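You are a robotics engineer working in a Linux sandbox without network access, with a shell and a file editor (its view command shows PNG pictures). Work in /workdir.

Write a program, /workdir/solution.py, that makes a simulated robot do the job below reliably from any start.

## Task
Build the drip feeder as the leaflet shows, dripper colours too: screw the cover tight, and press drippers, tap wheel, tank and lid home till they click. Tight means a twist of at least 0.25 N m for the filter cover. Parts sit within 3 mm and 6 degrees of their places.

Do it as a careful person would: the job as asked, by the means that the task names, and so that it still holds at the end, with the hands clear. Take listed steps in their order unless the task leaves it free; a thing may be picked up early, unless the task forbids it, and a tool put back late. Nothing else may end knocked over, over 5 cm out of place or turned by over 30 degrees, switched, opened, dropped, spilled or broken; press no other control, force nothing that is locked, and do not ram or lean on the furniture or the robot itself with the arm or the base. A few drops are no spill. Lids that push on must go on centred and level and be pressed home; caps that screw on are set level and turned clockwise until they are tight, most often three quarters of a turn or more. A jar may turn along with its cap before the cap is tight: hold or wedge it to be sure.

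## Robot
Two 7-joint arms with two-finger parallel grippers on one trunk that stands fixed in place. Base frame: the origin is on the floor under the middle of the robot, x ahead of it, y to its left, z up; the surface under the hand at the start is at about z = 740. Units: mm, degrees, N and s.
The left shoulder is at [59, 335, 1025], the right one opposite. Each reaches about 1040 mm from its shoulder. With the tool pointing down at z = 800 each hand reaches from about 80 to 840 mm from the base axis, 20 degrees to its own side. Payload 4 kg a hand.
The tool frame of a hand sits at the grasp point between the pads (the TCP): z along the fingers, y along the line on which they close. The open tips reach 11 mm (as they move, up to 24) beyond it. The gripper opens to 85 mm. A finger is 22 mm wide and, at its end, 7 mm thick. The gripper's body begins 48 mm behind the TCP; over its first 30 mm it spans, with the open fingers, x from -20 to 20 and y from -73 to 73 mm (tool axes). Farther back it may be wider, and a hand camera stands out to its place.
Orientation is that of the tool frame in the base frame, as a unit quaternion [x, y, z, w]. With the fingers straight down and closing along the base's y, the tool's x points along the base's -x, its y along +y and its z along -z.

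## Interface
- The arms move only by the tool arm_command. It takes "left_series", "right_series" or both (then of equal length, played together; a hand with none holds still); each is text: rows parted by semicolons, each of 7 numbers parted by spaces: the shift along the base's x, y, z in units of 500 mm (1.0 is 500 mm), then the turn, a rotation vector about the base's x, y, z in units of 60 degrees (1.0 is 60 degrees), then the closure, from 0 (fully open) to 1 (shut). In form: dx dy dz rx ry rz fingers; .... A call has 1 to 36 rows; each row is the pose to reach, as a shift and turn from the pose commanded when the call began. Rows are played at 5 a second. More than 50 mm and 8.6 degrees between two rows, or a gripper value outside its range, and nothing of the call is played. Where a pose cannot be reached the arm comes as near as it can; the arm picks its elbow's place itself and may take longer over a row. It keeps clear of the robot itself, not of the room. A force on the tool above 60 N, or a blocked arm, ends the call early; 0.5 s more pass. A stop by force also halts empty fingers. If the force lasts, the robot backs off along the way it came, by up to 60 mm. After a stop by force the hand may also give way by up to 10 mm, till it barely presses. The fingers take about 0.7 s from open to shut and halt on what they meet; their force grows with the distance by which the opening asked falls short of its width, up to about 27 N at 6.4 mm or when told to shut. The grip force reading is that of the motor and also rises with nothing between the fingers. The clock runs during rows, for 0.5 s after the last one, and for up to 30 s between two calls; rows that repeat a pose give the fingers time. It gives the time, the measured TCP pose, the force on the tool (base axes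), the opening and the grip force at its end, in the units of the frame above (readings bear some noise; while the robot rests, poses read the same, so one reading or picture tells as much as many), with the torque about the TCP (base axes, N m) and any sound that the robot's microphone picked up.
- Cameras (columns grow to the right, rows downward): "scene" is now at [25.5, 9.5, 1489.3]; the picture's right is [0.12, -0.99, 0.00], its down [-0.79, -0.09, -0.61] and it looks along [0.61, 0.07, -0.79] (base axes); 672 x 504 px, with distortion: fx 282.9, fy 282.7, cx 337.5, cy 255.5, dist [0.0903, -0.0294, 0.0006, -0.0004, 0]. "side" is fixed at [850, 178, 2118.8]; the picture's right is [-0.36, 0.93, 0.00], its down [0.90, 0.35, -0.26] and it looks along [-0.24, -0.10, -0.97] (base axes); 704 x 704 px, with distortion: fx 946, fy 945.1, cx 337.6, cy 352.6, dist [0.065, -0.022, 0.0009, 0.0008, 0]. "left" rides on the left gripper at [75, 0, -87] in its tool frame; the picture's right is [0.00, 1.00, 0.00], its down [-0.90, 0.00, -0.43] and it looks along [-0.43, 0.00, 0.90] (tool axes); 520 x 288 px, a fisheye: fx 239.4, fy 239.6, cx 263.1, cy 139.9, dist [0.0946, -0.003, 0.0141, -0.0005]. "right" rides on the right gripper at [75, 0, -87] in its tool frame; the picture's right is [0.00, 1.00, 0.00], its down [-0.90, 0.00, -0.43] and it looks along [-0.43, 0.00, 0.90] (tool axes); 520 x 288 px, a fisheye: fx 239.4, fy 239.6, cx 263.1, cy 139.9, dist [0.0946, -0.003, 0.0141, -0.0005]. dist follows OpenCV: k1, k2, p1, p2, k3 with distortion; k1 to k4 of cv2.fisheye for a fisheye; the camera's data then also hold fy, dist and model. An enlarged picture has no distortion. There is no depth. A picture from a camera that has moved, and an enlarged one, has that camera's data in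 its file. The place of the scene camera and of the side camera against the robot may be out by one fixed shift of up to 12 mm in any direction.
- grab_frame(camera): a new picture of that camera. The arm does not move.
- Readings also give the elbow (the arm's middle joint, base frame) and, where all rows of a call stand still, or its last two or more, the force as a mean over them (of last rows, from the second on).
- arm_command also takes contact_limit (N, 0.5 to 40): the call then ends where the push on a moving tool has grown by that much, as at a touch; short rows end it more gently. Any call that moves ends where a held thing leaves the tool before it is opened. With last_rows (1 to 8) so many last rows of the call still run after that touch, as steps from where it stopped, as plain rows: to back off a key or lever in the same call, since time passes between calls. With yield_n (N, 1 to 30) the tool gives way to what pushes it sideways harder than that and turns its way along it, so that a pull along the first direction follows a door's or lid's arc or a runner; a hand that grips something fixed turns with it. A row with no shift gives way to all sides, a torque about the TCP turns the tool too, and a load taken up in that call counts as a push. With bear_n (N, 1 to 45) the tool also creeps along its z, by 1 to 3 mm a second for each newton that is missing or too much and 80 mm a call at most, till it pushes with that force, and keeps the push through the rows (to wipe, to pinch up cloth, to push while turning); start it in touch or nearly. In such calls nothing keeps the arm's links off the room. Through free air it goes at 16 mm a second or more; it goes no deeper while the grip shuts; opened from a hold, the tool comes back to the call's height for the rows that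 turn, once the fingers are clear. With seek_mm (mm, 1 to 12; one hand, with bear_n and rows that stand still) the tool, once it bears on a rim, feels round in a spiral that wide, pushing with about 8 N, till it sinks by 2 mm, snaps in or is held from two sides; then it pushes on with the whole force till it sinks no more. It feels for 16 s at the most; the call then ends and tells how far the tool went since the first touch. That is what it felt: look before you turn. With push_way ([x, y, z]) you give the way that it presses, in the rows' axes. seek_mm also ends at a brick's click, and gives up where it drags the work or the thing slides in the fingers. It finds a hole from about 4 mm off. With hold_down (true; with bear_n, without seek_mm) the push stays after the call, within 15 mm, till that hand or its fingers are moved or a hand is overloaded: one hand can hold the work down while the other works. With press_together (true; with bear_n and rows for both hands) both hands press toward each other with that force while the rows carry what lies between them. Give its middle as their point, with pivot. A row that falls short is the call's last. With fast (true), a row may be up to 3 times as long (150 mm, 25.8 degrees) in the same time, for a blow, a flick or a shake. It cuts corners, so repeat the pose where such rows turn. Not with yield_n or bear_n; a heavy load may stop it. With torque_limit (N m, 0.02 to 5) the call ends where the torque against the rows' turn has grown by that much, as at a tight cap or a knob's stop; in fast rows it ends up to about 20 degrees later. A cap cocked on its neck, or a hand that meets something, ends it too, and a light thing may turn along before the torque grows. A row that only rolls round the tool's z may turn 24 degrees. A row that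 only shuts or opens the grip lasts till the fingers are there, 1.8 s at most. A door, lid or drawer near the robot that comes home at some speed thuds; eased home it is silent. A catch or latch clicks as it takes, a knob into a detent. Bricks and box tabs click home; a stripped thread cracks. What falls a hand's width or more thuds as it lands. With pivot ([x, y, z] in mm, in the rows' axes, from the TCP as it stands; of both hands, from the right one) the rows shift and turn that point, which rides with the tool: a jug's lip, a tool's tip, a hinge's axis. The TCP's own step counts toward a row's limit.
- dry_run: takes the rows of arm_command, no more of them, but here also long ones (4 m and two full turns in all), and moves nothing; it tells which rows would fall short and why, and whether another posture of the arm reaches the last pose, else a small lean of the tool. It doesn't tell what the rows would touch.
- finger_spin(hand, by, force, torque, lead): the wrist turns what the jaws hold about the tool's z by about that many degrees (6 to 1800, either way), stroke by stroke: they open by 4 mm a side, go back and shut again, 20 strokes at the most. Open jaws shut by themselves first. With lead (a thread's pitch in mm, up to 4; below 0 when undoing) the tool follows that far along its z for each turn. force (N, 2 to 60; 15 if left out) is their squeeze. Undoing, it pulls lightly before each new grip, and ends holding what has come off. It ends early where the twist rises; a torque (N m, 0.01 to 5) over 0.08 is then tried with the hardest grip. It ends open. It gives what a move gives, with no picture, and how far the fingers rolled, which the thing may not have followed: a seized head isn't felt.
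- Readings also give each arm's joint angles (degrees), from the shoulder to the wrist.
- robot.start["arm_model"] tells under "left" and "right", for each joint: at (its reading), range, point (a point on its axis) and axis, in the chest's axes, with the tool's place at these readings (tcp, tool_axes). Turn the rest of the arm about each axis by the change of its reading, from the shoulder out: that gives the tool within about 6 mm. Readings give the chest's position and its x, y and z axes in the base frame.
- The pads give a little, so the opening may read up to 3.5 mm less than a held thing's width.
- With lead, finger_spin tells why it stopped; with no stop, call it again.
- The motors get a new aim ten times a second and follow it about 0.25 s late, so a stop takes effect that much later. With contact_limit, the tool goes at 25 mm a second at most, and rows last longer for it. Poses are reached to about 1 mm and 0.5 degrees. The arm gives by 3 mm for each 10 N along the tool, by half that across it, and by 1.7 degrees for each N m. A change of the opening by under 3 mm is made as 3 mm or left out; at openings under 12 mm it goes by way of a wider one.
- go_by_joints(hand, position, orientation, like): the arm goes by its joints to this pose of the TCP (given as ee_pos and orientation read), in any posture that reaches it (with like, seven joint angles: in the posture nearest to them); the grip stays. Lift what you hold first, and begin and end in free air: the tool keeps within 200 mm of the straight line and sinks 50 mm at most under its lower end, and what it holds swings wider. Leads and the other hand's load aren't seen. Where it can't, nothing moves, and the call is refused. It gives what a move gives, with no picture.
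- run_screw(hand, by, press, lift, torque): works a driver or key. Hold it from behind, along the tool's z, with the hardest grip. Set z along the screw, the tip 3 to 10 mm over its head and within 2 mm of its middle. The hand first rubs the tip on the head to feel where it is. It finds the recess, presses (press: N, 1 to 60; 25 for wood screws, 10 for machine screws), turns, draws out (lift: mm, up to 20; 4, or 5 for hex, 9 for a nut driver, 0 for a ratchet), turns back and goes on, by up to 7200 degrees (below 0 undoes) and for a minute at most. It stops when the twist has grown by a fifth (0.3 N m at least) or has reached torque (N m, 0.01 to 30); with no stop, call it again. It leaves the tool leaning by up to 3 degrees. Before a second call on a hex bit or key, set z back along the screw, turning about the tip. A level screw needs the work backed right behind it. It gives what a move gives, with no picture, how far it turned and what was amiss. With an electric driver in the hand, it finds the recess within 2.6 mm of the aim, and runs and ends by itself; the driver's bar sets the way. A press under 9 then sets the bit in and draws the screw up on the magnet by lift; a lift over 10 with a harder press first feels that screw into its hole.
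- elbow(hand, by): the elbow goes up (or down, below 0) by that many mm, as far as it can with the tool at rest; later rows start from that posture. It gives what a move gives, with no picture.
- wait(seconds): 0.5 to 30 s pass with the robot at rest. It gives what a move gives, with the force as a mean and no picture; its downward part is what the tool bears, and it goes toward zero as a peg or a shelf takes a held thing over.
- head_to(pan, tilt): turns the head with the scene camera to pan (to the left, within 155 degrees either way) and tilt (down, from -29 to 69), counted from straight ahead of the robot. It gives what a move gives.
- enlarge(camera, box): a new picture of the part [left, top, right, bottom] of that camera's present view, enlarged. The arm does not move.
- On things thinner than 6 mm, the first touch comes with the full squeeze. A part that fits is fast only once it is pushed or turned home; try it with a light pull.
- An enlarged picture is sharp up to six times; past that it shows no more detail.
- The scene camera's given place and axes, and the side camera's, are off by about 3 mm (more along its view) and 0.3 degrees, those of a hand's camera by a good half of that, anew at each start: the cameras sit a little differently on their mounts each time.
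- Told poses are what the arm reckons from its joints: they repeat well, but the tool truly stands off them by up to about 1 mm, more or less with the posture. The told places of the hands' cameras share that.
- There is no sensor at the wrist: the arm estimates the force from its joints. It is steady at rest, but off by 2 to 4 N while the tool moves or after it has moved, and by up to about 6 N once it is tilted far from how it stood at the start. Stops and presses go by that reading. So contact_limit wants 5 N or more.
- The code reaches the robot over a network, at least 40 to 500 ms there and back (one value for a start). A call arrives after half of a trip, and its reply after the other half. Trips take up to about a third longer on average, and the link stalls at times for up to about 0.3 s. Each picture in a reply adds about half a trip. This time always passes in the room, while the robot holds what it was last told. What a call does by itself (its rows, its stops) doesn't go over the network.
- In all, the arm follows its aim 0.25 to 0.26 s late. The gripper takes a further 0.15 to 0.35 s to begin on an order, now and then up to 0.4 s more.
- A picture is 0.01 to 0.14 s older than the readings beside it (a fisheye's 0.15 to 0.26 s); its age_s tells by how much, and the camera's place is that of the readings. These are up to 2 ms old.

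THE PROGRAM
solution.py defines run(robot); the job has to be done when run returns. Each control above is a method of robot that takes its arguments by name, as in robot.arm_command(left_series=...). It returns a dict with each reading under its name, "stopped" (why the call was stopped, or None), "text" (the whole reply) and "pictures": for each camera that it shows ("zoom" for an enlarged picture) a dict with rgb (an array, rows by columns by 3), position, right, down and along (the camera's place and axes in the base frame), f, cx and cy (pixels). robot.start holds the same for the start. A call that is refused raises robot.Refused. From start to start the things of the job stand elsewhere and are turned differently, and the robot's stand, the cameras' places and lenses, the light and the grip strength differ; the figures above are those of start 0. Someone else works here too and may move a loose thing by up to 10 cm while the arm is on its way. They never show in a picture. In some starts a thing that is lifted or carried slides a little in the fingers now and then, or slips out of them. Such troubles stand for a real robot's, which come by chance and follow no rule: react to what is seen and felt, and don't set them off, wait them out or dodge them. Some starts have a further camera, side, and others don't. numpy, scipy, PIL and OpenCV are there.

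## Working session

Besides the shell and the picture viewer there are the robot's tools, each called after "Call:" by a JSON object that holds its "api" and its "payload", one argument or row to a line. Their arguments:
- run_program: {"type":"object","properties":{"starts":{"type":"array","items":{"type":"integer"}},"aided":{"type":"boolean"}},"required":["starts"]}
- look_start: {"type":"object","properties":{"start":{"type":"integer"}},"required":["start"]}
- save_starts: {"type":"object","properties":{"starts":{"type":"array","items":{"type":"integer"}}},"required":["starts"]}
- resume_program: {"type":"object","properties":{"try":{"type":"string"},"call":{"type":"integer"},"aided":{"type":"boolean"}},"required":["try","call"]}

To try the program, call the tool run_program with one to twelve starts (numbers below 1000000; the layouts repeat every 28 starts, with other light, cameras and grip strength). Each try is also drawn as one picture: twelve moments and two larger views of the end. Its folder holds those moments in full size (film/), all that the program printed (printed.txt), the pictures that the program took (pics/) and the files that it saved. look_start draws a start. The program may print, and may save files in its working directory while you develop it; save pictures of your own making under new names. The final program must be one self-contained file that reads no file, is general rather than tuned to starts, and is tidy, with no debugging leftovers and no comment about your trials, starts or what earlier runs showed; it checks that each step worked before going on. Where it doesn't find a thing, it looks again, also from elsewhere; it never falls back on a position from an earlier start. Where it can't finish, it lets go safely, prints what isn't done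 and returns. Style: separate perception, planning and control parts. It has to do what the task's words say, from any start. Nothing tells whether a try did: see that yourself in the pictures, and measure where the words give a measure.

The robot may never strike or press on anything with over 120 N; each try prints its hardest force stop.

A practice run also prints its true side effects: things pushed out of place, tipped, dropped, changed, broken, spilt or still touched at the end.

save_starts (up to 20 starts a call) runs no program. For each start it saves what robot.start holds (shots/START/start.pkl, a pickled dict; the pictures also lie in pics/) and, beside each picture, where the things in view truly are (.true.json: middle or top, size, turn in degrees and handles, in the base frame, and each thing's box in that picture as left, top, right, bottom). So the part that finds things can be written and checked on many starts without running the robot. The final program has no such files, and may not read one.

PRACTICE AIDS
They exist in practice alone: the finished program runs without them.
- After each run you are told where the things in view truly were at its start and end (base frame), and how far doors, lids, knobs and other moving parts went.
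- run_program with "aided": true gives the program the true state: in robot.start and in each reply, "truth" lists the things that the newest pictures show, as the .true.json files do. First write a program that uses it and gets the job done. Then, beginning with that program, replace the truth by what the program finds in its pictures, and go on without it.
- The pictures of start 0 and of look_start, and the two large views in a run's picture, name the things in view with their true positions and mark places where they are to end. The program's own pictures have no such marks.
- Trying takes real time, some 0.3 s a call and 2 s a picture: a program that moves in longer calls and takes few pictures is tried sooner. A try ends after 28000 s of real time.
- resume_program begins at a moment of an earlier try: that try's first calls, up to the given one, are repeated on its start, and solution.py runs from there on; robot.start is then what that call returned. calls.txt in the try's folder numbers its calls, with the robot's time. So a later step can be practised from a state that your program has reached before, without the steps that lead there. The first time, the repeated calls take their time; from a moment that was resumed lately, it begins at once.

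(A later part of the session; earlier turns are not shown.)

```bash
cd /workdir && cat src/g_cell.py src/h_task.py
```

```text
# ----------------------------------------------------------------------------------------
# Control: moving about the table and looking at it
# ----------------------------------------------------------------------------------------

SURVEY_CORNERS = np.array([(380, -760, TABLE_Z), (380, 760, TABLE_Z), (170, 0, TABLE_Z), (1060, 0, 1010)])
CUBE = np.vstack([np.eye(3), -np.eye(3)])


class Workcell:
    """Both arms and the head, and what they have found out about the table."""

    def __init__(self, robot):
        self.link = Link(robot)
        self.arms = [Arm(self.link, name) for name in ("left", "right")]
        self.head = None
        self.world = None
        self.doubted = []   # parts that are to be sought elsewhere than they were thought to be

    def path_planner(self, arm):
        spheres = [Gripper.spheres(arm.opening),
                   part_spheres(arm.load) if arm.load else Gripper.finger_spheres(arm.asked_opening)]
        solids = obstacles(self.world, arm.model) + self.world.heaps if self.world else []
        return PathPlanner(arm.model, solids, np.vstack(spheres), GENTLE if arm.load else BRISK)

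    def travel(self, arm, goal):
        """Bring a hand to a pose by a clear way."""
        planner, rest = self.path_planner(arm), []
        for _ in range(8):
            routes = itertools.chain([rest] if rest else [], planner.routes(arm.joints, arm.tool, goal))
            rows = next(filter(arm.can_play, itertools.islice(routes, 12)), None)
            if rows is None:
                break
            batch = arm.one_call(rows)
            arm.play(batch + 2 * batch[-1:])
            rest = rows[len(batch) - 1:] if len(batch) < len(rows) else []
            if not rest and arm.tool.is_near(goal, 4, 3):
                return
        raise NoWay(f"the {arm.name} hand finds no clear way")

    def withdraw(self, arm):
        arm.shift(self.path_planner(arm).way_out(arm.joints, arm.tool), 12)

    def park(self, arm):
        """Bring a hand to its parking place. With no way there it backs off, so that the next try starts elsewhere."""
        place = parking_place(arm.model.side)
        if norm(arm.tool.p - place) < 20:
            return
        goals = [Frame(place, tool_axes(yaw)) for yaw in AZIMUTHS]
        rated = [arm.model.best_posture(goal, arm.joints) for goal in goals]
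        costs = [cost + np.abs(joints - arm.joints).max() / 100 for joints, cost in rated]
        try:
            self.travel(arm, goals[np.argmin(costs)])
        except NoWay:
            self.withdraw(arm)
            raise

    def make_room(self, working=None):
        """Park the arms that are not the working one."""
        for arm in self.arms:
            if arm is not working:
                self.park(arm)

    def visit(self, arm, pose, opening):
        self.make_room(arm)
        arm.asked_opening = opening
        self.travel(arm, pose)

    def tour(self, stops):
        """Go to each of these (arm, pose) that can be reached, and give the arm once it is there."""
        for arm, pose in stops:
            if np.isfinite(pose_cost(self.world, arm, pose)):
                try:
                    self.visit(arm, pose, Arm.FULL_OPENING)
                except NoWay:
                    continue
                yield arm

    def calibrate(self, arm):
        """Find out where a hand's camera truly sits, against one background or another."""
        for place in (parking_place(arm.model.side), vec(450, 250 * arm.model.side, 1000)):
            arm.asked_opening = 60
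            self.travel(arm, Frame(place, arm.tool.R))
            view = arm.camera.look(arm.tool.to_world([(0, -45, 0), (0, 45, 0), (0, 0, 20)]))
            error = find_camera_error(view, arm.gripper)
            if error is not None:
                arm.camera.correction = error
                return

    def overview(self, pan):
        """A large picture of the whole table from the head."""
        self.make_room()
        self.link.call("head_to", pan=pan, tilt=50)
        picture = self.link.call("grab_frame", camera="scene")["pictures"]["scene"]
        self.head = Camera(self.link, "scene", picture, lambda: Frame(np.zeros(3), np.eye(3)))
        return self.head.scan(SURVEY_CORNERS, 4, 2)

    def get_bearings(self):
        """Find the fixtures, what the leaflet asks for, and the parts."""
        self.world = None
        for arm in self.arms:
            self.calibrate(arm)
        for pan in (0, 15, -15):
            view = self.overview(pan)
            world = find_fixtures(view)
            if min(world.board.score, world.feeder.score, world.leaflet.score) > LEAST_SCORE:
                break
        else:
            raise Trouble("the board, the feeder's base or the leaflet is not to be seen")
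        self.world, rough = world, world.feeder
        self.locate_feeder()
        self.head.correction = world.feeder.centre - rough.centre
        motion = Frame(self.head.correction, np.eye(3))
        view.frame, world.leaflet = motion @ view.frame, world.leaflet.moved(motion)
        world.table = world.table + motion.p[:2]
        world.board = Board(Frame(vec(*motion.to_world(world.board.centre)[:2], BOARD_Z), world.board.frame.R))
        colours = self.read_leaflet(view)
        world.seats = [Part(shape, COLOURS.get(shape) or colours[i], world.feeder.frame.to_world(place), UP)
                       for shape, fitting in FITTINGS.items() for i, place in enumerate(fitting.places)]
        world.loose = find_loose(view, world, world.missing(), False)
        world.heaps = find_heaps(view, world)
        self.sweep()

    def locate_feeder(self):
        """Measure the place of the feeder's base from close by."""
        world, rough = self.world, self.world.feeder
        rise = max([200] + [part.centre[2] + part.shape.half + 80 - BOARD_Z for part in world.built])
        place = vec(*rough.centre[:2], BOARD_Z)
        for arm in self.tour(plan_overlooks(world, self.arms, place, rise)):
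            feeder = find_fixture(arm.camera.look(rough.solids()[0].corners()), Feeder, [place], 1)
            if feeder.score > 0.45:
                world.move_feeder(feeder)
                return
        raise Trouble("the feeder's base is not to be made out")

    def read_leaflet(self, overview):
        """The dripper colours: from the overview, from a closer picture or with a hand's camera."""
        def views():
            yield overview
            self.make_room()
            yield self.head.look(panel)
            for arm in self.tour(plan_overlooks(self.world, self.arms, panel.mean(0) - 130 * X, 160)):
                yield arm.camera.look(panel)

        leaflet = self.world.leaflet
        panel = leaflet.sheet.to_world([(0, 0, 0), (0, -leaflet.WIDTH / 2, 0),
                                        (0, -leaflet.WIDTH / 4, leaflet.LENGTH / 3)])
        for view in views():
            colours = read_colour_order(view, leaflet)
            if colours:
                return colours
        raise Trouble("the leaflet's dripper colours are not to be read")

    def survey(self):
        """Look at the whole table again."""
        self.make_room()
        world, view = self.world, self.head.scan(SURVEY_CORNERS, 4, 2)
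        feeder = find_fixture(view, Feeder, [world.feeder.centre], 2)
        moved = feeder.score > LEAST_SCORE and not feeder.frame.is_near(world.feeder.frame, 5, 2)
        if moved:
            world.move_feeder(feeder)
        kinds, hidden = [seat.kind for seat in world.seats], hidden_by(view, solids_of(self.doubted))
        world.take_in(find_loose(view, world, kinds, hidden))
        if kinds and kinds[0] in world.missing():
            world.loose += filter(None, [find_on_feeder(view, world, *kinds[0], hidden)])
        world.heaps = find_heaps(view, world)
        if moved:
            self.locate_feeder()
        self.sweep()
        if world.missing():
            self.doubted = []

    def doubt(self, part):
        self.world.forget(part)
        self.doubted.append(part)

    def sweep(self):
        """Look for the missing parts with the hands' cameras, from one place after another."""
        world = self.world
        stops = ((arm, Frame(vec(x, y * arm.model.side, 1030), tool_axes(yaw)))
                 for x, yaw in ((470, 180), (640, 0), (370, 0)) for arm in self.arms for y in (130, 480)
                 if world.missing())
        for arm in self.tour(stops):
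            view = arm.camera.scan(arm.tool.to_world((-30, 0, 290) + CUBE * (220, 300, 0)), 2, 2)
            hidden = hidden_by(view, arm.gripper.solids() + solids_of(world.loose), 3)
            world.loose += find_loose(view, world, world.missing(), hidden)

    def look_again(self, arm, part):
        """A loose part as a hand's camera finds it now."""
        view = arm.camera.look(part.centre + (part.shape.half + part.shape.radius + 15) * CUBE)
        self.world.forget(part)
        found = find_again(view, self.world, part, arm.gripper)
        if found is None:
            self.doubt(part)
            raise Trouble(f"the {part.name} is not where it was")
        self.world.loose.append(found)
        return found

    def look_closer(self, part):
        """Bring a hand's camera over a loose part to measure it."""
        for arm in self.tour(plan_overlooks(self.world, self.arms, part.centre, 130)):
            self.look_again(arm, part)
            return

    def look_at_load(self, arm, strict=True):
        view = arm.camera.look(arm.held.centre + (arm.load.shape.size + 8) * CUBE)
        part = fit_held(view, arm.gripper, arm.held)
        if part is not None:
            arm.load = part.moved(arm.tool.inverse())
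        elif strict:
            raise Trouble(f"the {arm.load.name} is not to be made out in the fingers")

    def track_feeder(self, arm, point):
        """The feeder's base is loose and creeps: find it anew, as this arm reckons it, most truly around a point."""
        world = self.world
        blockers = arm.gripper.solids() + solids_of(world.loose + ([arm.held] if arm.load else []))
        feeder = fit_feeder(arm.camera.look(point + 150 * CUBE), world, point, blockers, 12)
        if feeder is None:
            raise Trouble("the feeder is not where it was")
        world.move_feeder(feeder)
        world.move_feeder(fit_feeder(arm.camera.look(point + 65 * CUBE), world, point, blockers, 2) or feeder)

    def look_at_seat(self, arm, seat):
        """Where the middle of the held part is to go. The seal follows the screen, which has some play."""
        self.track_feeder(arm, seat.at(-seat.shape.half))
        if seat.shape is not SEAL:
            return seat.centre
        screen = self.world.built[-1]
        blockers = arm.gripper.solids() + arm.held.solids() + self.world.feeder.solids()
        screen = fit_upright(arm.camera.look(seat.centre + 40 * CUBE), screen, blockers) or screen
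        return vec(*screen.centre[:2], seat.centre[2])

    def inspect(self, arm, seat, rise=0.0):
        """Look aslant at a part let go `rise` over its seat. Gives it as it sits, and whether that is right."""
        self.travel(arm, plan_inspection(self.world, arm, seat.at(seat.shape.half + rise)))
        self.track_feeder(arm, seat.centre)
        wanted = replace(seat, centre=seat.centre + rise * UP)
        view = arm.camera.look(wanted.centre + (seat.shape.size + 15) * CUBE)
        blockers = arm.gripper.solids() + self.world.floors()
        part = fit_seated(view, wanted, blockers)
        if part is None:
            return wanted, False
        offset = norm(cross(part.centre - wanted.centre, unit(part.centre - view.eye)))   # across the line of sight
        if offset > 2.7 or angle_between(part.axis, UP) > 5.5:
            return part, False
        return fit_upright(view, wanted, blockers) or wanted, True


# ----------------------------------------------------------------------------------------
# Control: building the feeder
# ----------------------------------------------------------------------------------------

class Builder:
    """Takes the leaflet's steps one by one, checks each, and starts a step afresh after trouble."""

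    MOST_ROUNDS, MOST_SETBACKS = 90, 24
    PUSHES = (12, 18, 25, 34)   # forces (N) that are tried in turn till a part clicks
    PITCH = 3.0                 # of the cover's thread
    MOST_TURN = 1700.0          # degrees by which it is turned in one go
    SNUG, TIGHT = 0.4, 0.6      # twists (N m) that end its run down and its last pull

    def __init__(self, robot):
        self.cell = Workcell(robot)
        self.ready = False      # the table has been measured
        self.upset = False      # something went wrong, and the table has to be looked at again
        self.on_thread = False  # the cover rests on its thread and has yet to be screwed down
        self.threaded = 0.0     # how far it has been turned
        self.patience = 0       # how often a part was shifted since one was last built in
        self.planned = []       # the tool poses of the attempt under way

    @property
    def world(self):
        return self.cell.world

    def undone(self):
        return [seat.name for seat in self.world.seats] if self.ready else ["all of the feeder"]

    def report(self):
        if self.undone():
            return f"Not done: {', '.join(self.undone())}."
        if self.cell.link.latched < sum(FITTINGS[part.shape].clicks for part in self.world.built):
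            return "Not done: all parts are in their places, but one was heard to spring out of its catch."
        return "The drip feeder is built."

    def next_grasp(self):
        """If no wanted part can be taken, they are first measured from close by, and then sought elsewhere."""
        for remedy in (self.cell.look_closer, self.cell.doubt):
            grasp = plan_next_grasp(self.world, self.cell.arms, self.patience)
            if grasp:
                return grasp
            for part in self.world.wanted():
                remedy(part)
        raise NoGrasp(f"the {self.world.seats[0].name} is not found, or not within reach")

    def fetch(self, grasp):
        """Look at a part from close by and pick it up. Gives the grasp as made, or None if it no longer suits."""
        arm = grasp.arm
        self.cell.visit(arm, grasp.standoff, grasp.opening)
        planner = GraspPlanner(self.world, arm, self.cell.look_again(arm, grasp.part), close=True)
        grasp = (planner.fitting if grasp.seat else planner.shifting)(grasp.cost + 2.5)
        if grasp is None or not grasp.standoff.is_near(arm.tool, 30, 25):
            return None
        arm.asked_opening = grasp.opening
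        arm.move(grasp.standoff)
        arm.move(grasp.tool.shifted(-30 * grasp.tool.R[:, 2]))
        if not arm.feel_to(grasp.tool):
            arm.move(grasp.standoff)
            raise Trouble(f"the fingers met something on their way to the {grasp.part.name}")
        arm.set_fingers(grasp.width - 5 if FITTINGS[grasp.part.shape].soft else 0)
        if not arm.gripping:
            arm.move(grasp.standoff)
            raise Trouble(f"the fingers missed the {grasp.part.name}")
        self.world.forget(grasp.part)
        arm.load = grasp.part.moved(arm.tool.inverse())
        if grasp.seat:
            arm.load.centre[1] = 0
        arm.shift(50 * UP, 15)
        return grasp

    def lay_down(self, arm, goal):
        self.cell.travel(arm, goal.shifted(HOVER * UP))
        arm.move(goal, 5, contact_limit=6)
        part = arm.held
        self.world.loose.append(part)
        arm.release(arm.opening + 16)
        self.cell.withdraw(arm)
        if arm.camera.sees(np.vstack(part.hulls())):
            self.cell.look_again(arm, part)

    def line_up(self, arm, seat):
        """Bring the held part just over its mate. Gives the tool pose that would put it home."""
        entry = FITTINGS[seat.shape].entry
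        for _ in range(4):
            self.cell.look_at_load(arm)
            part, target = arm.held, self.cell.look_at_seat(arm, seat)
            home = arm.tool.turned(align(part.axis, UP), part.centre).shifted(target - part.centre)
            above = home.shifted((entry + 7) * UP)
            settled = arm.tool.is_near(above, 2, 4)
            if not arm.tool.is_near(home.shifted((arm.tool.p - home.p) * UP), 5, 10):
                home = GraspPlanner(self.world, arm, part, close=True).seating(home, replace(seat, centre=target))
                if home is None:
                    raise Trouble(f"the {part.name} has slid too far in the fingers")
                self.cell.travel(arm, home.shifted((entry + HOVER) * UP))
            elif not arm.feel_to(above, 8):
                arm.shift(HOVER * UP)
                raise Trouble(f"the {part.name} meets something over its place")
            elif settled:
                return home
        raise Trouble(f"the {seat.name} does not come to rest over its place")

    def insert(self, arm, home, fitting):
        """Lower the held part into its seat and press it home if it is to click. Tells whether it got there."""
        def gap():
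            return (arm.tool.p - home.p)[2] - fitting.thread

        link, latched = self.cell.link, self.cell.link.latched
        arm.move(home.shifted((fitting.thread - (6 if fitting.clicks else 2)) * UP), 2.5, contact_limit=6)
        if gap() > 3.5 and not fitting.soft:
            arm.press(self.PUSHES[0], seek_mm=4)
        if not fitting.clicks:
            return gap() < 3.5
        for force in self.PUSHES:
            if gap() < 6:
                self.press_till_quiet(arm, force)
            if link.latched > latched:
                return True
        return False

    def press_till_quiet(self, arm, force):
        """After a click at the very end of a push the arm springs back and may undo it, so the push is repeated."""
        for _ in range(3):
            clicks = self.cell.link.clicks
            arm.press(force)
            if self.cell.link.clicks == clicks:
                return

    def install(self, grasp):
        arm, seat, fitting = grasp.arm, grasp.seat, FITTINGS[grasp.seat.shape]
        hover = (fitting.entry + HOVER) * UP
        self.cell.travel(arm, grasp.goal.shifted(hover))
        for _ in range(3):
            home = self.line_up(arm, seat)
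            if self.insert(arm, home, fitting):
                break
            arm.move(home.shifted(hover), 8)
        else:
            raise Trouble(f"the {seat.name} does not go home")
        part, pops = replace(seat, centre=seat.centre + fitting.thread * UP, spoke=arm.held.spoke), self.cell.link.pops
        self.world.loose.append(part)
        arm.release(grasp.width + 2 * FINGER_ROOM)
        if fitting.clicks and self.cell.link.pops == pops:
            self.tick_off(seat, part)
        self.cell.withdraw(arm)
        if not fitting.clicks:
            part = self.check_seated(arm, seat, fitting.thread)
            self.on_thread = bool(fitting.thread)
            if not self.on_thread:
                self.tick_off(seat, part)

    def check_seated(self, arm, seat, rise):
        """The part that was let go at this seat, as it sits there. It counts as loose until it is ticked off."""
        part, right = self.cell.inspect(arm, seat, rise)
        self.world.loose = [other for other in self.world.loose if other.shape is not seat.shape] + [part]
        if not right:
            raise Trouble(f"the {seat.name} does not sit right")
        return part

    def tick_off(self, seat, part):
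        self.world.forget(part)
        self.world.seats.remove(seat)
        self.world.built.append(part)
        self.patience, self.cell.doubted, self.world.shunned = 0, [], []

    def screw_cover(self):
        """Screw the cover down. If it jams on the way, it is undone again, to be set on afresh."""
        seat = self.world.seats[0]
        plan = plan_screwing(self.world, self.cell.arms, seat.at(FITTINGS[COVER].thread))
        if plan is None:
            raise Trouble("no hand reaches the filter cover from above")
        arm, before, there = plan
        self.planned, place = [before, there], seat.centre
        self.cell.visit(arm, before, 2 * COVER.radius + 18)
        self.cell.track_feeder(arm, seat.centre)
        before, there = before.shifted(seat.centre - place), there.shifted(seat.centre - place)
        if not arm.feel_to(there):
            arm.move(before)
            raise Trouble("the fingers met something on their way to the filter cover")
        tight, turned = False, 0.0
        while not tight and turned < self.MOST_TURN - 10:
            rolled, snug = arm.spin(self.MOST_TURN - turned, self.SNUG, self.PITCH)
            tight, turned = snug and rolled < 10, turned + max(rolled, 30)
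            if snug:
                arm.spin(20, self.TIGHT, self.PITCH)
        self.threaded += turned
        if tight and self.threaded < 180 * FITTINGS[COVER].thread / self.PITCH:
            arm.spin(-self.threaded - 90, 1.0, -self.PITCH)
            arm.release(2 * COVER.radius + 18)
            self.on_thread, self.threaded = False, 0.0
        arm.move(Frame(before.p, align(arm.tool.R[:, 2], before.R[:, 2]) @ arm.tool.R), 12)
        if not tight or not self.on_thread:
            raise Trouble("the filter cover does not screw down tight")
        self.tick_off(seat, self.check_seated(arm, seat, 0.0))
        self.on_thread = False

    def put_aside(self, arm):
        """Lay down in the open whatever a hand still holds."""
        if arm.load:
            self.cell.look_at_load(arm, strict=False)
            goal, _ = GraspPlanner(self.world, arm, arm.held).laying(arm.tool, arm.joints, arm.opening)
            if goal is None:
                raise Trouble(f"there is no room to lay the {arm.load.name} down")
            self.planned = [goal]
            self.lay_down(arm, goal)

    def advance(self):
        """Do the next thing that is to be done."""
        self.planned = []
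        if not self.ready:
            self.cell.get_bearings()
            self.ready, self.upset = True, False
        if self.upset:
            for arm in self.cell.arms:
                self.put_aside(arm)
            self.cell.survey()
            self.upset = False
        if self.on_thread:
            self.screw_cover()
            return
        grasp = self.next_grasp()
        self.planned = [grasp.tool, grasp.goal]
        grasp = self.fetch(grasp)
        if grasp and grasp.seat:
            self.install(grasp)
        elif grasp:
            self.patience += 1
            self.lay_down(grasp.arm, grasp.goal)
        else:
            self.world.shunned += self.planned[:1]

    def let_go(self, arm):
        """Free a hand for good: its load is lowered till it touches, and the hand is parked."""
        if arm.load:
            arm.shift((TABLE_Z - arm.held.centre[2]) * UP, 5, contact_limit=6)
            self.world.loose.append(arm.held)
            arm.release(arm.opening + 16)
            self.cell.withdraw(arm)
        self.cell.park(arm)

    def build(self):
        setbacks = 0
        for _ in range(self.MOST_ROUNDS):
            if not self.undone() or setbacks >= self.MOST_SETBACKS:
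                break
            try:
                self.advance()
            except Trouble as trouble:
                print(f"Setback: {trouble}.")
                setbacks, self.upset = setbacks + trouble.weight, True
                if self.ready:
                    self.world.shunned += self.planned
        for step, arm in itertools.product((self.put_aside, self.let_go), self.cell.arms):
            try:
                step(arm)
            except Trouble as trouble:
                print(f"While clearing the hands: {trouble}.")
        print(self.report())


def run(robot):
    Builder(robot).build()
```

```bash
cd /workdir && sed -n 1,330p src/c_perception.py
```

```text
# ----------------------------------------------------------------------------------------
# Perception: pictures, paints and edges
# ----------------------------------------------------------------------------------------

# Middle and spread of each paint in (log red/green, log blue/green, log brightness).
PAINTS = {
    "table": ((-0.23, 0.10, 4.7), (0.06, 0.07, 0.6)),
    "wood": ((0.28, -0.55, 5.0), (0.09, 0.14, 0.6)),
    "cloth": ((0.14, -0.29, 4.8), (0.05, 0.05, 0.5)),
    "red": ((1.15, -0.2, 4.8), (0.3, 0.2, 0.6)),
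    "orange": ((1.05, -0.9, 4.8), (0.22, 0.33, 0.6)),
    "green": ((-0.8, -0.75, 4.5), (0.25, 0.25, 0.6)),
    "blue": ((-0.48, 0.58, 4.7), (0.17, 0.17, 0.6)),
    "yellow": ((0.28, -1.85, 5.2), (0.13, 0.5, 0.5)),
    "white": ((0.02, -0.09, 5.15), (0.07, 0.08, 0.35)),
    "black": ((0.05, -0.05, 3.8), (0.08, 0.09, 0.35)),
}
BLENDS = {"grey": ("white", "black", "cloth"), "warm": ("red", "orange")}
KIN = {"red": "warm", "orange": "warm"}   # paints that shade into each other in a cloth's folds
SHEEN = {"black": "grey"}                 # how a glossy paint may look
FABRICS = ("cloth", "white", "wood", "orange", "red")
CLEAR_EDGE = 0.014
LEAST_SCORE, GOOD_SCORE, SURE_SCORE = 0.3, 0.6, 0.7


class View:
    """A pinhole picture and the place it was taken from."""

    def __init__(self, rgb, frame, focal, middle):
        self.rgb, self.frame, self.focal, self.middle = rgb, frame, focal, middle
        self.size = vec(*rgb.shape[1::-1])

    @classmethod
    def of(cls, picture):
        axes = Rotation.from_matrix(np.array([picture[key] for key in ("right", "down", "along")]).T)
        return cls(np.asarray(picture["rgb"]), Frame(vec(*picture["position"]), axes.as_matrix()),
                   float(picture["f"]), vec(picture["cx"], picture["cy"]))

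    @classmethod
    def mosaic(cls, tiles):
        """One view out of several that were taken from the same place."""
        focal = min(tile.focal for tile in tiles)
        low = np.min([-tile.middle / tile.focal for tile in tiles], 0) * focal
        high = np.max([(tile.size - tile.middle) / tile.focal for tile in tiles], 0) * focal
        rgb = np.zeros((*(high - low).astype(int)[::-1], 3), np.uint8)
        for tile in tiles:
            scale = focal / tile.focal
            mapping = np.c_[scale * np.eye(2), -low - scale * tile.middle]
            cv2.warpAffine(tile.rgb, mapping, rgb.shape[1::-1], rgb, borderMode=cv2.BORDER_TRANSPARENT)
        return cls(rgb, tiles[0].frame, focal, -low)

    @property
    def eye(self):
        return self.frame.p

    def project(self, points):
        local = self.frame.to_local(points)
        return local[..., :2] / np.maximum(local[..., 2:], 1) * self.focal + self.middle

    def shows(self, points, margin=0.0):
        pixels = self.project(points)
        return ((pixels > margin) & (pixels < self.size - 1 - margin)).all(-1)

    def on_level(self, pixel, z):
        ray = self.frame.R @ np.r_[(pixel - self.middle) / self.focal, 1]
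        return self.eye + ray * (z - self.eye[2]) / min(ray[2], -0.05)

    def scale(self, point):
        """Pixels to a millimetre at this point."""
        return self.focal / max(self.frame.to_local(point)[2], 1)

    @cached_property
    def smooth(self):
        return cv2.GaussianBlur(self.rgb.astype(np.float32), (0, 0), 0.8)

    @cached_property
    def paints(self):
        """For each paint, how likely each pixel is to show it."""
        red, green, blue = cv2.split(np.log(self.smooth + 10))
        tones = red - green, blue - green, np.maximum(np.maximum(red, green), blue)
        odds = {name: np.square(np.square(1 / (1 + sum(np.square((tone - mean) / spread) for tone, mean, spread
                                                       in zip(tones, *paint)) / 5))) / float(np.prod(paint[1]))
                for name, paint in PAINTS.items()}
        total = sum(odds.values()) + 1e-3
        paints = {name: value / total * self.rgb.any(2) for name, value in odds.items()}
        return paints | {name: sum(paints[one] for one in blend) for name, blend in BLENDS.items()}

    def sample(self, image, pixels):
        grid = np.atleast_3d(pixels).astype(np.float32)
        return cv2.remap(image, grid[..., 0], grid[..., 1], cv2.INTER_LINEAR, borderMode=cv2.BORDER_REPLICATE)

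    def cover(self, hulls, grow=0):
        """Mask of the pixels covered by these convex hulls."""
        mask = np.zeros(self.rgb.shape[:2], np.uint8)
        for hull in hulls:
            fill_hull(mask, self.project(hull), 1)
        return cv2.dilate(mask, np.ones((2 * grow + 1,) * 2, np.uint8)) > 0

    def edge_offsets(self, pixels, normals, reach, breadth):
        """How far along each normal the nearest clear edge lies, and how strong it is over `breadth` pixels."""
        steps = np.arange(-np.ceil(reach) - 1.5, np.ceil(reach) + 1.6, 0.5)
        lines = pixels[:, None] + steps[:, None] * normals[:, None]
        tangents = square_to(normals)[:, None]
        sideways = [share * breadth * tangents for share in np.linspace(-0.5, 0.5, int(breadth / 2) + 2)]
        profile = sum(self.sample(self.smooth, lines + aside) for aside in sideways) / len(sideways)
        slope = (profile[:, 4:] - profile[:, :-4]) / 2
        tone = profile.mean(1, keepdims=True)
        strength = norm(contrast(slope, tone))
        before, here, after, steps = strength[:, :-2], strength[:, 1:-1], strength[:, 2:], steps[3:-3]
        merit = np.minimum(here, 0.05 + here / 3) * np.exp(-(steps / reach) ** 2) * (here >= before) * (here > after)
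        pick = np.arange(len(pixels)), merit.argmax(1)
        bend = np.minimum(before[pick] - 2 * here[pick] + after[pick], -1e-9)
        offsets = steps[pick[1]] + np.clip(0.25 * (before[pick] - after[pick]) / bend, -0.25, 0.25)
        return offsets, here[pick] * (merit[pick] > 0)


def square_to(directions):
    """Directions in a picture, turned by a right angle."""
    return directions[:, ::-1] * vec(1, -1)


def contrast(slope, tone):
    """A colour slope against the colour around it; a change of hue counts for more than one of light."""
    shading = (slope * unit(tone)).sum(-1, keepdims=True) * unit(tone)
    return (shading + 2.5 * (slope - shading)) / (norm(tone)[..., None] + 40)


def edge_field(rgb):
    """At each pixel the edge's direction as (cos, sin) of twice its angle, times its clearness."""
    across, down = (contrast(cv2.Sobel(rgb, -1, *order, scale=1 / 8), rgb) for order in ((1, 0), (0, 1)))
    twice = np.dstack([(across ** 2 - down ** 2).sum(-1), 2 * (across * down).sum(-1)])
    clearness = np.clip(np.sqrt(norm(twice)) / CLEAR_EDGE / 2 - 0.3, 0, 1)
    return cv2.GaussianBlur((unit(twice) * clearness[..., None]).astype(np.float32), (0, 0), 0.7)


def fill_hull(canvas, pixels, value):
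    corners = cv2.convexHull(np.clip(np.round(pixels * 16), -1e6, 1e6).astype(np.int32))
    cv2.fillConvexPoly(canvas, corners, value, shift=4)


def blobs(mask, least_area):
    """Middle, lower corner and upper corner of each large enough blob, largest first."""
    _, _, stats, middles = cv2.connectedComponentsWithStats(mask.astype(np.uint8))
    order = [i for i in np.argsort(-stats[:, 4]) if i and stats[i, 4] >= least_area]
    return [(middles[i], stats[i, :2], stats[i, :2] + stats[i, 2:4]) for i in order]


# ----------------------------------------------------------------------------------------
# Perception: matching and fitting models
# ----------------------------------------------------------------------------------------

def match_things(view, things, low, high, cell, unsure=None):
    """Slide each thing, level, to where it fits best in a box of the picture, and score it.

    The picture is shrunk by `cell`. The paint of the pixels `unsure` tells nothing.
    """
    size = np.maximum(((high - low) / cell).astype(int), 1)

    def shrunk(image):
        crop = cv2.warpAffine(image, np.c_[np.eye(2), -low], (size * cell).astype(int), borderMode=cv2.BORDER_REPLICATE)
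        return cv2.resize(crop, size, interpolation=cv2.INTER_AREA)

    def overlap(image, template):
        return cv2.matchTemplate(image, template.astype(np.float32), cv2.TM_CCORR)

    doubt = 0 if unsure is None else shrunk(unsure.astype(np.float32))
    paints = {paint: shrunk(view.paints[paint]) * (1 - doubt) for _, paint in things[0].patches(view.eye)
              if paint != "hollow"}
    edges, matched = edge_field(shrunk(view.smooth)), []
    for thing in things:
        patches = [(view.project(hull) / cell, paint) for hull, paint in thing.patches(view.eye)]
        spread = np.vstack([pixels for pixels, _ in patches])
        origin = spread.min(0) - 3
        canvas = np.zeros(np.minimum(spread.max(0) + 4 - origin, size).astype(int)[::-1], np.uint8)
        labels = {paint: i + 1 for i, (_, paint) in enumerate(patches)}
        for pixels, paint in patches:
            fill_hull(canvas, pixels - origin, labels[paint])
        masks = {paint: canvas == labels[paint] for paint in paints}
        band = (cv2.dilate(canvas, np.ones((5, 5), np.uint8)) > 0) & (canvas == 0)
        painted = sum(overlap(paints[paint] + 0.2 * doubt, mask) for paint, mask in masks.items())
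        painted /= sum(mask.sum() for mask in masks.values()) + 2 * overlap(paints[thing.colour], band) + 1

        pixels, normals, lengths = draw_outline(view, *thing.outline(view.eye))
        spots = np.clip(np.round(pixels / cell - origin).astype(int), 0, np.array(canvas.shape[::-1]) - 1)
        lines = np.zeros((*canvas.shape, 2))
        np.add.at(lines, tuple(spots.T[::-1]), doubled(normals) * lengths[:, None] / lengths.sum())

        _, score, _, at = cv2.minMaxLoc((painted + 0.15) * (overlap(edges, lines) + 0.15))
        pixel = view.project(thing.centre) + low + (np.array(at) + 0.5 - origin) * cell - 0.5
        shift = view.on_level(pixel, thing.centre[2]) - thing.centre
        matched.append(replace(thing.moved(Frame(shift, np.eye(3))), score=score))
    return sorted(matched, key=lambda thing: -thing.score)


def draw_outline(view, points, stretches):
    """Pixels, normals and lengths in the picture of an outline's samples."""
    pixels = view.project(points)
    along = 100 * (view.project(points + stretches / 100) - pixels)
    return pixels, square_to(unit(along)), norm(along)


def crowding(pixels, normals, lengths, breadth):
    """For each sample of an outline, how many of its lines run along there, less than `breadth` pixels aside."""
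    across, along = (np.abs((pixels * ways).sum(1)[:, None] - ways @ pixels.T)
                     for ways in (normals, square_to(normals)))
    return np.maximum(((across < breadth) * np.clip(1 - along / (lengths + 1e-6), 0, 1)).sum(1), 1)


def doubled(normals):
    """Directions as (cos, sin) of twice their angle, so that opposite ones are alike."""
    return np.c_[normals ** 2 @ (1, -1), 2 * normals.prod(1)]


def slide_outline(view, thing, blockers, shifts, spins):
    """Move a thing by the one of the shifts and the one of the spins that put its outline most on edges."""
    points, stretches = unhidden(*thing.outline(view.eye), view.eye, blockers)
    points, stretches = points[view.shows(points)], stretches[view.shows(points)]
    if not len(points):
        return thing
    lines = doubled(draw_outline(view, points, stretches)[1])
    edges = cv2.GaussianBlur(edge_field(view.smooth), (0, 0), 0.5 * view.scale(thing.centre))
    motions = [Frame(thing.centre - spin @ thing.centre, spin) for spin in spins]
    merits = np.array([(view.sample(edges, view.project(motion.to_world(points) + shifts[:, None])) * lines).sum((1, 2))
                       for motion in motions])
    spin, shift = np.unravel_index(merits.argmax(), merits.shape)
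    return thing.moved(motions[spin].shifted(shifts[shift]))


@dataclass
class Fit:
    """A fitted thing with the lengths (mm) of its visible outline that do and do not lie on edges."""
    thing: object
    hit: float
    missed: float

    @property
    def support(self):
        return self.hit / (self.hit + self.missed + 1e-9)


def fit_edges(view, thing, spreads, reach, blockers=(), axes=np.eye(3)):
    """Move a thing till its outline lies on the picture's edges.

    `spreads` tell how far it is expected to shift (mm) along and turn (degrees) about the axes,
    `reach` how far from the outline (pixels) edges are sought at first.
    """
    stiffness = 1 / np.square(np.r_[spreads[:3], np.radians(spreads[3:])] + 1e-5)
    total, scale = np.zeros(6), view.scale(thing.centre)
    for turn_number, span in enumerate(np.r_[reach, np.geomspace(reach, max(2, 0.5 * scale), 5)]):
        if turn_number % 4 == 0:
            points, stretches = unhidden(*thing.outline(view.eye), view.eye, blockers)
            points, stretches = points[view.shows(points, 3)], stretches[view.shows(points, 3)]
            if len(points) < 12:
                return Fit(thing, 0.0, 1.0)
        pixels, normals, lengths = draw_outline(view, points, stretches)
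        offsets, strength = view.edge_offsets(pixels, normals, span, np.clip(1.8 * scale, 2.6, 11))
        local = view.frame.to_local(points)
        gain = np.c_[normals, -(normals * local[:, :2]).sum(1) / local[:, 2]] * view.focal / local[:, 2:]
        gain = gain @ view.frame.R.T
        rows = np.c_[gain @ axes, cross(points - thing.centre, gain) @ axes]
        clear = np.clip(strength / CLEAR_EDGE - 0.4, 0, 1)
        trust, step = clear * np.minimum(lengths / lengths.mean(), 1), np.zeros(6)
        for tolerance in (span, span / 2, span / 3):
            weights = trust / (1 + ((offsets - rows @ step) / tolerance) ** 2) ** 2 / span
            step = np.linalg.solve((rows.T * weights) @ rows + np.diag(stiffness),
                                   rows.T @ (weights * offsets) - stiffness * total)
        total += step
        spin = Rotation.from_rotvec(axes @ step[3:]).as_matrix()
        motion = Frame(thing.centre + axes @ step[:3] - spin @ thing.centre, spin)
        thing, points, stretches = thing.moved(motion), motion.to_world(points), stretches @ spin.T
    hits = clear * np.exp(-((offsets - rows @ step) / (0.6 * span)) ** 4)
    lengths = lengths / crowding(pixels, normals, lengths, span) / scale
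    return Fit(thing, hits @ lengths, (1 - hits) @ lengths)


def find_camera_error(view, gripper):
    """How far (tool axes) a hand's camera truly sits from its told place, by where it sees the pads."""
    fit = fit_edges(view, gripper, (5, 5, 5, 0, 0, 0), 5 * view.scale(gripper.centre))
    return -gripper.tool.to_local(fit.thing.centre) if fit.support > 0.5 else None


def paint_share(view, part, unsure):
    """How much of a part's picture has the paint that it should have; unsure pixels count little."""
    patches = [(view.project(hull), paint) for hull, paint in part.patches(view.eye)]
    spread = np.vstack([pixels for pixels, _ in patches])
    low, high = np.clip([spread.min(0), spread.max(0) + 2], 0, view.size).astype(int)
    canvas, window = np.zeros((high - low)[::-1] + 1, np.uint8), np.s_[low[1]:high[1], low[0]:high[0]]
    for label, (pixels, _) in enumerate(patches):
        fill_hull(canvas, pixels - low, label + 1)
    shares = [np.where(unsure[window], 0.2, view.paints[SHEEN.get(paint, paint)][window])[canvas[:-1, :-1] == label + 1]
              for label, (_, paint) in enumerate(patches) if paint != "hollow"]
    return float(np.concatenate(shares + [[0]]).mean())


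# ----------------------------------------------------------------------------------------
# Perception: finding the fixtures, the leaflet's colours and the parts
# ----------------------------------------------------------------------------------------

GRID_LOW, GRID_HIGH, GRID_CELL = vec(120, -960), vec(1200, 960), 4.0


def level_grid(view):
    """The pixels that show a grid over the plane of the table's top."""
    x, y = np.meshgrid(*(np.arange(low, high, GRID_CELL) for low, high in zip(GRID_LOW, GRID_HIGH)), indexing="ij")
    points = np.stack([x, y, np.full(x.shape, TABLE_Z)], -1)
    return view.project(points), view.shows(points)


def find_table(view):
    """The corners of the table's top, as far as it shows."""
    pixels, shown = level_grid(view)
    bare = (view.sample(view.paints["table"], pixels) > 0.5) & shown
    labels, _ = ndimage.label(ndimage.binary_opening(bare, iterations=4))
    large = np.flatnonzero(np.bincount(labels.ravel()) * GRID_CELL ** 2 > 150 ** 2)
    cells = np.argwhere(np.isin(labels, large[large > 0]))
    return GRID_LOW + GRID_CELL * cv2.boxPoints(cv2.minAreaRect(cells.astype(np.int32)))


def match_fixture(view, found):
    """The best rough match of a fixture in the neighbourhood of a guess."""
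    scale = view.scale(found.centre)
    for yaws, cell, margin in ((np.arange(-40.0, 41.0, 4.0), 10, 220), (np.arange(-3.0, 3.1), 4, 60)):
        guesses = [replace(found, frame=found.frame.turned(turn(UP, yaw), found.centre)) for yaw in yaws]
        pixels = view.project(np.vstack([hull for hull, _ in found.patches(view.eye)]))
        found = match_things(view, guesses, pixels.min(0) - margin * scale, pixels.max(0) + margin * scale,
                             cell * scale)[0]
    return found
```

```bash
cd /workdir && sed -n 330,615p src/c_perception.py
```

```text
def find_fixture(view, kind, places, height_spread):
    """The board, feeder or leaflet, sought around these places."""
    found = max((match_fixture(view, kind(Frame(place, np.eye(3)))) for place in places), key=lambda one: one.score)
    fits = [fit_edges(view, replace(found, frame=found.frame.shifted(shift)), (20, 20, height_spread, 0, 0, 5),
                      8 * view.scale(found.centre)) for shift in (0 * X, 6 * X, -6 * X, 10 * X, -10 * X)]
    best = max(fits, key=lambda fit: fit.support)
    return replace(best.thing, score=best.support)


def find_fixtures(view):
    """The world of the table, the board, the feeder and the leaflet, from a view of the whole table."""
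    def all_over(z):
        return [vec(*table.mean(0) + (x, y), z) for x in (0, 200, -200) for y in (0, -300, 300)]

    table = find_table(view)
    board = find_fixture(view, Board, all_over(BOARD_Z), 15)
    leaflet = find_fixture(view, Leaflet, all_over(board.centre[2] + TABLE_Z - BOARD_Z), 2)
    return World(table, board, find_fixture(view, Feeder, [board.centre], 2), leaflet)


def read_colour_order(view, leaflet):
    """The dripper colours of the leaflet's view from above, left to right, or None."""
    across, up = np.meshgrid(np.arange(0, -leaflet.WIDTH / 2, -0.5), np.arange(0, leaflet.LENGTH / 3, 0.5))
    pixels = view.project(leaflet.sheet.to_world(np.stack([0 * up, across, up], -1)))
    dots = []
    for colour in DRIPPER_COLOURS:
        inked = (view.sample(view.paints[colour], pixels) > 0.4).astype(np.uint8)
        dots += [(*middle, colour) for middle, _, _ in blobs(cv2.dilate(inked, np.ones((5, 5), np.uint8)), 120)]
    for first in dots:
        row = sorted(dot for dot in dots if abs(dot[1] - first[1]) < 12)
        gaps = np.diff([dot[0] for dot in row])
        if len(row) == len(Feeder.HOLES) and gaps.max() < 1.3 * gaps.min():
            return [dot[2] for dot in row]
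    return None


def attitudes(shape):
    """Axes along which a loose part may point."""
    tilts = sorted({*shape.rests, *((18, 60, 76, 104, 120) if shape.long else (15, 30, 45, 60, 90, 120, 160))})
    counts = [1 if tilt % 180 == 0 else 30 if shape.long and tilt == 90 else 16 if 40 < tilt < 160 else 8
              for tilt in tilts]
    return [turn(UP, 360 * i / count) @ turn(Y, tilt) @ UP for tilt, count in zip(tilts, counts) for i in range(count)]


def settled(view, world, part, window):
    """The part slid along its line of sight, by `window` at most, to each place where it rests; the nearest first."""
    ray = (view.eye - part.centre) / (view.eye - part.centre)[2]
    rises = np.linspace(-window, window, 21)
    gaps = world.drop_heights(part, part.centre + rises[:, None] * ray, 3.5 + 1 / view.scale(part.centre))
    rises = sorted((rises - gaps)[np.abs(gaps) <= window / 10], key=abs)
    return [replace(part, centre=part.centre + ray * rise) for i, rise in enumerate(rises)
            if all(abs(rise - nearer) > 4 for nearer in rises[:i])]


def refine_loose(view, world, part, unsure, blockers, reach):
    """Fit a part that rests somewhere; gives the evidence for it, and the part scored by edges and paints."""
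    tilt = 2.5 if part.levelled() else 10
    part = max((fit_edges(view, spun, (12, 12, 5, tilt, tilt, 15), reach, blockers) for spun in part.spins()),
               key=lambda fit: fit.hit).thing
    if part.levelled():
        part, tilt = part.levelled(), 0.2
    rests = settled(view, world, part, 10)
    fit = fit_edges(view, (rests + [part])[0], (8, 8, 0.5 if rests else 4, tilt, tilt, 10), reach / 2 + 1, blockers)
    paint = paint_share(view, fit.thing, unsure)
    usual = 0.85 ** sum((not rests, not fit.thing.levelled(), fit.thing.axis[2] < -0.5))
    return fit.hit * fit.support * (0.5 + paint) * usual, replace(fit.thing, score=fit.support * np.sqrt(paint))


def grounds_behind(view, world, pixel, lift):
    """The heights of the floors, far apart, over which a point `lift` high would show at this pixel."""
    levels = np.arange(TABLE_Z, TABLE_Z + 100, 2.0)
    floors = world.floor_under(np.array([view.on_level(pixel, level + lift) for level in levels]), 3)
    highest = floors[np.abs(floors - levels) <= 1].max(initial=TABLE_Z)
    usual = floors[levels == BOARD_Z][0]
    return [usual, highest] if highest > usual + 15 else [usual]


def distinct(matches):
    """The best few matches that differ in attitude."""
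    matches, picks = sorted(matches, key=lambda part: -part.score * (1 if part.levelled() else 0.85)), []
    for part in matches:
        spacing = 13 if len(picks) < 4 else 40
        if len(picks) < 7 and part.score > max(0.13, 0.55 * matches[0].score) \
                and all(angle_between(part.axis, pick.axis) > spacing for pick in picks):
            picks.append(part)
    return picks


def fit_in_box(view, world, shape, colour, low, high, unsure, blockers, expected=None):
    """The best fit of a shape whose middle shows in or near a box of the picture.

    With `expected`, the part as it was last seen, a poor fit is tried anew from attitudes close to it.
    """
    def resting(axis, ground):
        lift = -Part(shape, colour, np.zeros(3), axis).footing()[:, 2].min()
        return Part(shape, colour, view.on_level(middle, ground + lift), axis)

    def matched(parts):
        return match_things(view, parts, low - margin, high + margin, cell, unsure)

    def refined(parts):
        rests = [one for part in parts for one in settled(view, world, part, 22)[:2] or [part]]
        return [refine_loose(view, world, part, unsure, blockers, 2 + 1.5 * cell) for part in rests]

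    middle = (low + high) / 2
    grounds = grounds_behind(view, world, middle, shape.radius)
    scale = view.scale(resting(UP, grounds[0]).centre)
    margin, cell = 1.5 * shape.size * scale, max(np.sqrt(shape.radius) * scale / 3.2, 1)
    fits = refined(matched([expected])) if expected else []
    for ground in grounds:
        fits += refined(distinct(matched([resting(axis, ground) for axis in attitudes(shape)])))
    if fits and not shape.long:
        fits += refined([best_of(fits).upended()])
    for _ in range(2 if expected else 0):
        best = best_of(fits)
        if best.score < GOOD_SCORE:
            level, steep = basis(best.axis)
            fits += refined(matched([replace(best, axis=turns(a * level + b * steep) @ best.axis)
                                     for a in (-7, 0, 7) for b in (-7, 0, 7)]))
            shifts = lattice(0.4 * shape.half * best.axis, 5 * level, 1)
            slid = slide_outline(view, best, blockers, shifts, turn(level, np.arange(-4.0, 4.1)))
            fits.append(refine_loose(view, world, slid, unsure, blockers, scale))
    return best_of(fits)


def best_of(fits):
    """Of pairs of evidence and part, the part with the most; None if there are none."""
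    return max(fits, key=lambda fit: fit[0], default=(0, None))[1]


def isolation(view, part, unsure):
    """How much of a band around a part's picture is not of its own paint."""
    inner, outer = (view.cover(part.hulls(), grow) for grow in (2, 2 + int(5 * view.scale(part.centre))))
    alike = (view.paints[KIN.get(part.colour, part.colour)] * ~unsure)[outer & ~inner]
    return 1 - alike.sum() / max(len(alike), 1)


def dyed_cloth(view, colour, scale):
    """Mask of the stretches of a part's paint that are far too large to be a part."""
    if colour not in KIN:
        return np.zeros(view.rgb.shape[:2], bool)
    mask = (view.paints[KIN[colour]] > 0.5).astype(np.uint8)
    labels, _ = ndimage.label(cv2.morphologyEx(mask, cv2.MORPH_CLOSE, np.ones((int(6 * scale) + 1,) * 2, np.uint8)))
    return (np.bincount(labels.ravel()) > (65 * scale) ** 2)[labels] & (labels > 0)


def find_parts(view, world, shape, colour, count, taken, blockers):
    """Up to `count` loose parts of one kind outside the pixels `taken`, best first."""
    found, tried, taken = [], [], taken.copy()
    scale = view.scale(view.on_level(view.size / 2, BOARD_Z))
    grain = np.ones((int(0.38 * min(shape.radius, shape.half) * scale) + 1,) * 2, np.uint8)
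    cloth = dyed_cloth(view, colour, scale)
    while len(tried) < count + 6:
        mask = cv2.morphologyEx(((view.paints[colour] > 0.5) & ~taken).astype(np.uint8), cv2.MORPH_OPEN, grain) > 0
        spots = [(trust, *spot) for trust, region in ((1, ~cloth), (0.6, cloth))
                 for spot in blobs(mask & region, 0.35 * (shape.radius * scale) ** 2)
                 if all(norm(spot[0] - old) > 2 for old in tried) and norm(spot[2] - spot[1]) < 220 * scale
                 and inset(world.table, view.on_level(spot[0], BOARD_Z)) > -15]
        if not spots:
            break
        trust, middle, low, high = spots[0]
        tried.append(middle)
        part = fit_in_box(view, world, shape, colour, low, high, taken, blockers)
        if part is None or inset(world.table, part.centre) < 0:
            continue
        part.score *= trust * isolation(view, part, taken)
        if part.score > LEAST_SCORE:
            found.append(part)
            taken |= view.cover(part.hulls(), 2)
    return sorted(found, key=lambda part: -part.score)[:count]


def find_heaps(view, world):
    """The cloths: whatever large thing lies on the table and is not of the kit."""
    pixels, shown = level_grid(view)
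    top = view.cover([np.c_[world.table, np.full(4, TABLE_Z)]]) & ~hidden_by(view, world.solids()[1:])
    fabric = (view.sample(sum(view.paints[paint] for paint in FABRICS) * top, pixels) > 0.5) & shown
    labels, count = ndimage.label(ndimage.binary_opening(ndimage.binary_closing(fabric, iterations=2), iterations=3))
    heaps = [ndimage.binary_fill_holes(labels == i + 1) for i in range(count)]
    depth = ndimage.distance_transform_edt
    return [Heap(GRID_LOW, GRID_CELL, GRID_CELL * (depth(~heap) - depth(heap)))
            for heap in heaps if heap.sum() * GRID_CELL ** 2 > 80 ** 2]


def hidden_by(view, solids, grow=0):
    """Mask of the pixels behind those of the solids that lie before the camera."""
    corners = [solid.corners() for solid in solids]
    return view.cover([points for points in corners if view.frame.to_local(points)[:, 2].min() > 5], grow)


def find_again(view, world, part, gripper):
    """A loose part, which the world does not list, as it lies now near where it was; or None."""
    unsure = hidden_by(view, gripper.solids() + solids_of(world.loose + world.built))
    pixel, slack = view.project(part.centre), 8 * view.scale(part.centre)
    found = fit_in_box(view, world, part.shape, part.colour, pixel - slack, pixel + slack, unsure,
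                       world.floors() + gripper.solids(), part)
    found.score *= isolation(view, found, unsure) if part.colour in KIN else 1
    near = norm(found.centre - part.centre) < 2.5 * part.shape.size
    return found if near and found.score > LEAST_SCORE + 0.05 else None


def fit_held(view, gripper, part):
    """A part between the pads, where it was or where it has slid to; None if it does not show there."""
    sight, across = unit(part.centre - view.eye), gripper.tool.R[:, 1]
    axes = np.array([cross(across, sight), across, sight]).T
    blockers, scale = gripper.solids(), view.scale(part.centre)
    unsure = hidden_by(view, blockers)
    soft = FITTINGS[part.shape].soft   # then its size in the picture does not tell how far away it is
    part = replace(part, squash=soft * across * 0.8 * max(1 - gripper.opening / 2 / part.shape.radius, 0))

    def tried(start, reach=2.5):
        wobble = 6 if part.shape.lobes else 1
        spreads = 2, 0.6, 0.02 if soft else 3, wobble, 3, wobble
        fit = max((fit_edges(view, spun, spreads, reach * scale, blockers, axes) for spun in start.spins()),
                  key=lambda fit: fit.hit)
        fit = fit_edges(view, fit.thing, spreads, scale, blockers, axes)
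        paint = paint_share(view, fit.thing, unsure)
        slide = (norm(fit.thing.centre - part.centre) / 15) ** 2 + (angle_between(fit.thing.axis, part.axis) / 40) ** 2
        evidence = fit.hit * fit.support * (0.5 + paint) / np.sqrt(1 + 2 * slide)
        return evidence, replace(fit.thing, score=fit.support * np.sqrt(paint))

    evidence, found = tried(part)
    fits = [(1.1 * evidence, found)]
    if found.score < GOOD_SCORE or norm(found.centre - part.centre) > 2.5:
        swung = [replace(part, axis=turn(across, swing) @ part.axis) for swing in (0.0, 15.0, -15.0, 32.0, -32.0)]
        fits += [tried(replace(start, centre=part.centre + shift * axes[:, 0]))
                 for shift in (0, 4, -4, 8, -8) for start in swung]
        if part.shape.long:
            shifts = lattice(0.4 * part.shape.half * part.axis, 8 * cross(across, part.axis), 1)
            spins = turn(across, np.arange(-7.0, 7.1))
            fits += [tried(slide_outline(view, start, blockers, shifts, spins), 1.2) for start in swung[:3]]
    found = best_of(fits)
    return replace(found, squash=np.zeros(3)) if found.score > LEAST_SCORE else None


def fit_feeder(view, world, point, blockers, slack):
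    """The feeder as it stands now, at most about `slack` from where it was; None if it is plainly not there.

    The fit is truest around `point`. With too little of it in sight, it is taken to stand as before.
    """
    assembly = slide_outline(view, Assembly(world.feeder, world.built, point), blockers,
                             lattice(slack * X, slack * Y, 1), turn(UP, np.linspace(-0.15, 0.15, 5) * slack))
    fit = fit_edges(view, assembly, (3, 3, 1, 0, 0, 1), 1.8 * view.scale(point), blockers)
    if fit.hit + fit.missed < 240:
        return world.feeder
    return fit.thing.feeder if fit.support > 0.45 else None


def fit_upright(view, part, blockers):
    """A part that stands at its height but has some play, as it stands now; None if too little of it shows."""
    fit = fit_edges(view, part, (1.5, 1.5, 0.3, 0, 0, 0), 2 * view.scale(part.centre), blockers)
    return fit.thing if fit.hit > 50 and fit.support > 0.5 else None


def fit_seated(view, part, blockers):
    """A part as it sits at or near its place, or None if it does not show there."""
    scale = view.scale(part.centre)
    fits = [fit_edges(view, replace(part, centre=part.centre + rise * UP), (1, 1, 3, 3, 3, 0), 2 * scale, blockers)
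            for rise in (0, 3, 6, 10)]
    best = max(fits, key=lambda fit: fit.hit * fit.support)
    return best.thing if best.support > 0.45 else None


def find_loose(view, world, wanted, hidden):
    """The wanted kinds of parts that lie loose in a view of the table, outside the pixels `hidden`."""
    taken = hidden | hidden_by(view, solids_of(world.built) + world.leaflet.solids()[:1], 3)
    found = []
    for shape, colour in sorted(set(wanted), key=lambda kind: (SEARCH_ORDER.index(kind[0]), kind[1])):
        alike = colour in ("black", "grey") and hidden_by(view, world.feeder.solids(), 3)
        count = wanted.count((shape, colour))
        for part in find_parts(view, world, shape, colour, count, taken | alike, world.floors()[1:]):
            taken |= view.cover(part.hulls(), 2)
            found.append(part)
    return found


def find_on_feeder(view, world, shape, colour, hidden):
    """A part that has fallen onto the feeder, told by its edges where its paint does not set it off; or None."""
    unsure = hidden | hidden_by(view, solids_of(world.built + world.loose), 3)
    places = world.feeder.frame.to_world([(x, y, 35) for x in (-35, 35) for y in (-105, -35, 35, 105)])
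    slack = 15 * view.scale(world.feeder.centre)
    fits = [fit_in_box(view, world, shape, colour, pixel - slack, pixel + slack, unsure, world.floors()[1:])
            for pixel in view.project(places)]
    return best_of([(part.score, part) for part in fits if part and part.score > SURE_SCORE])
```

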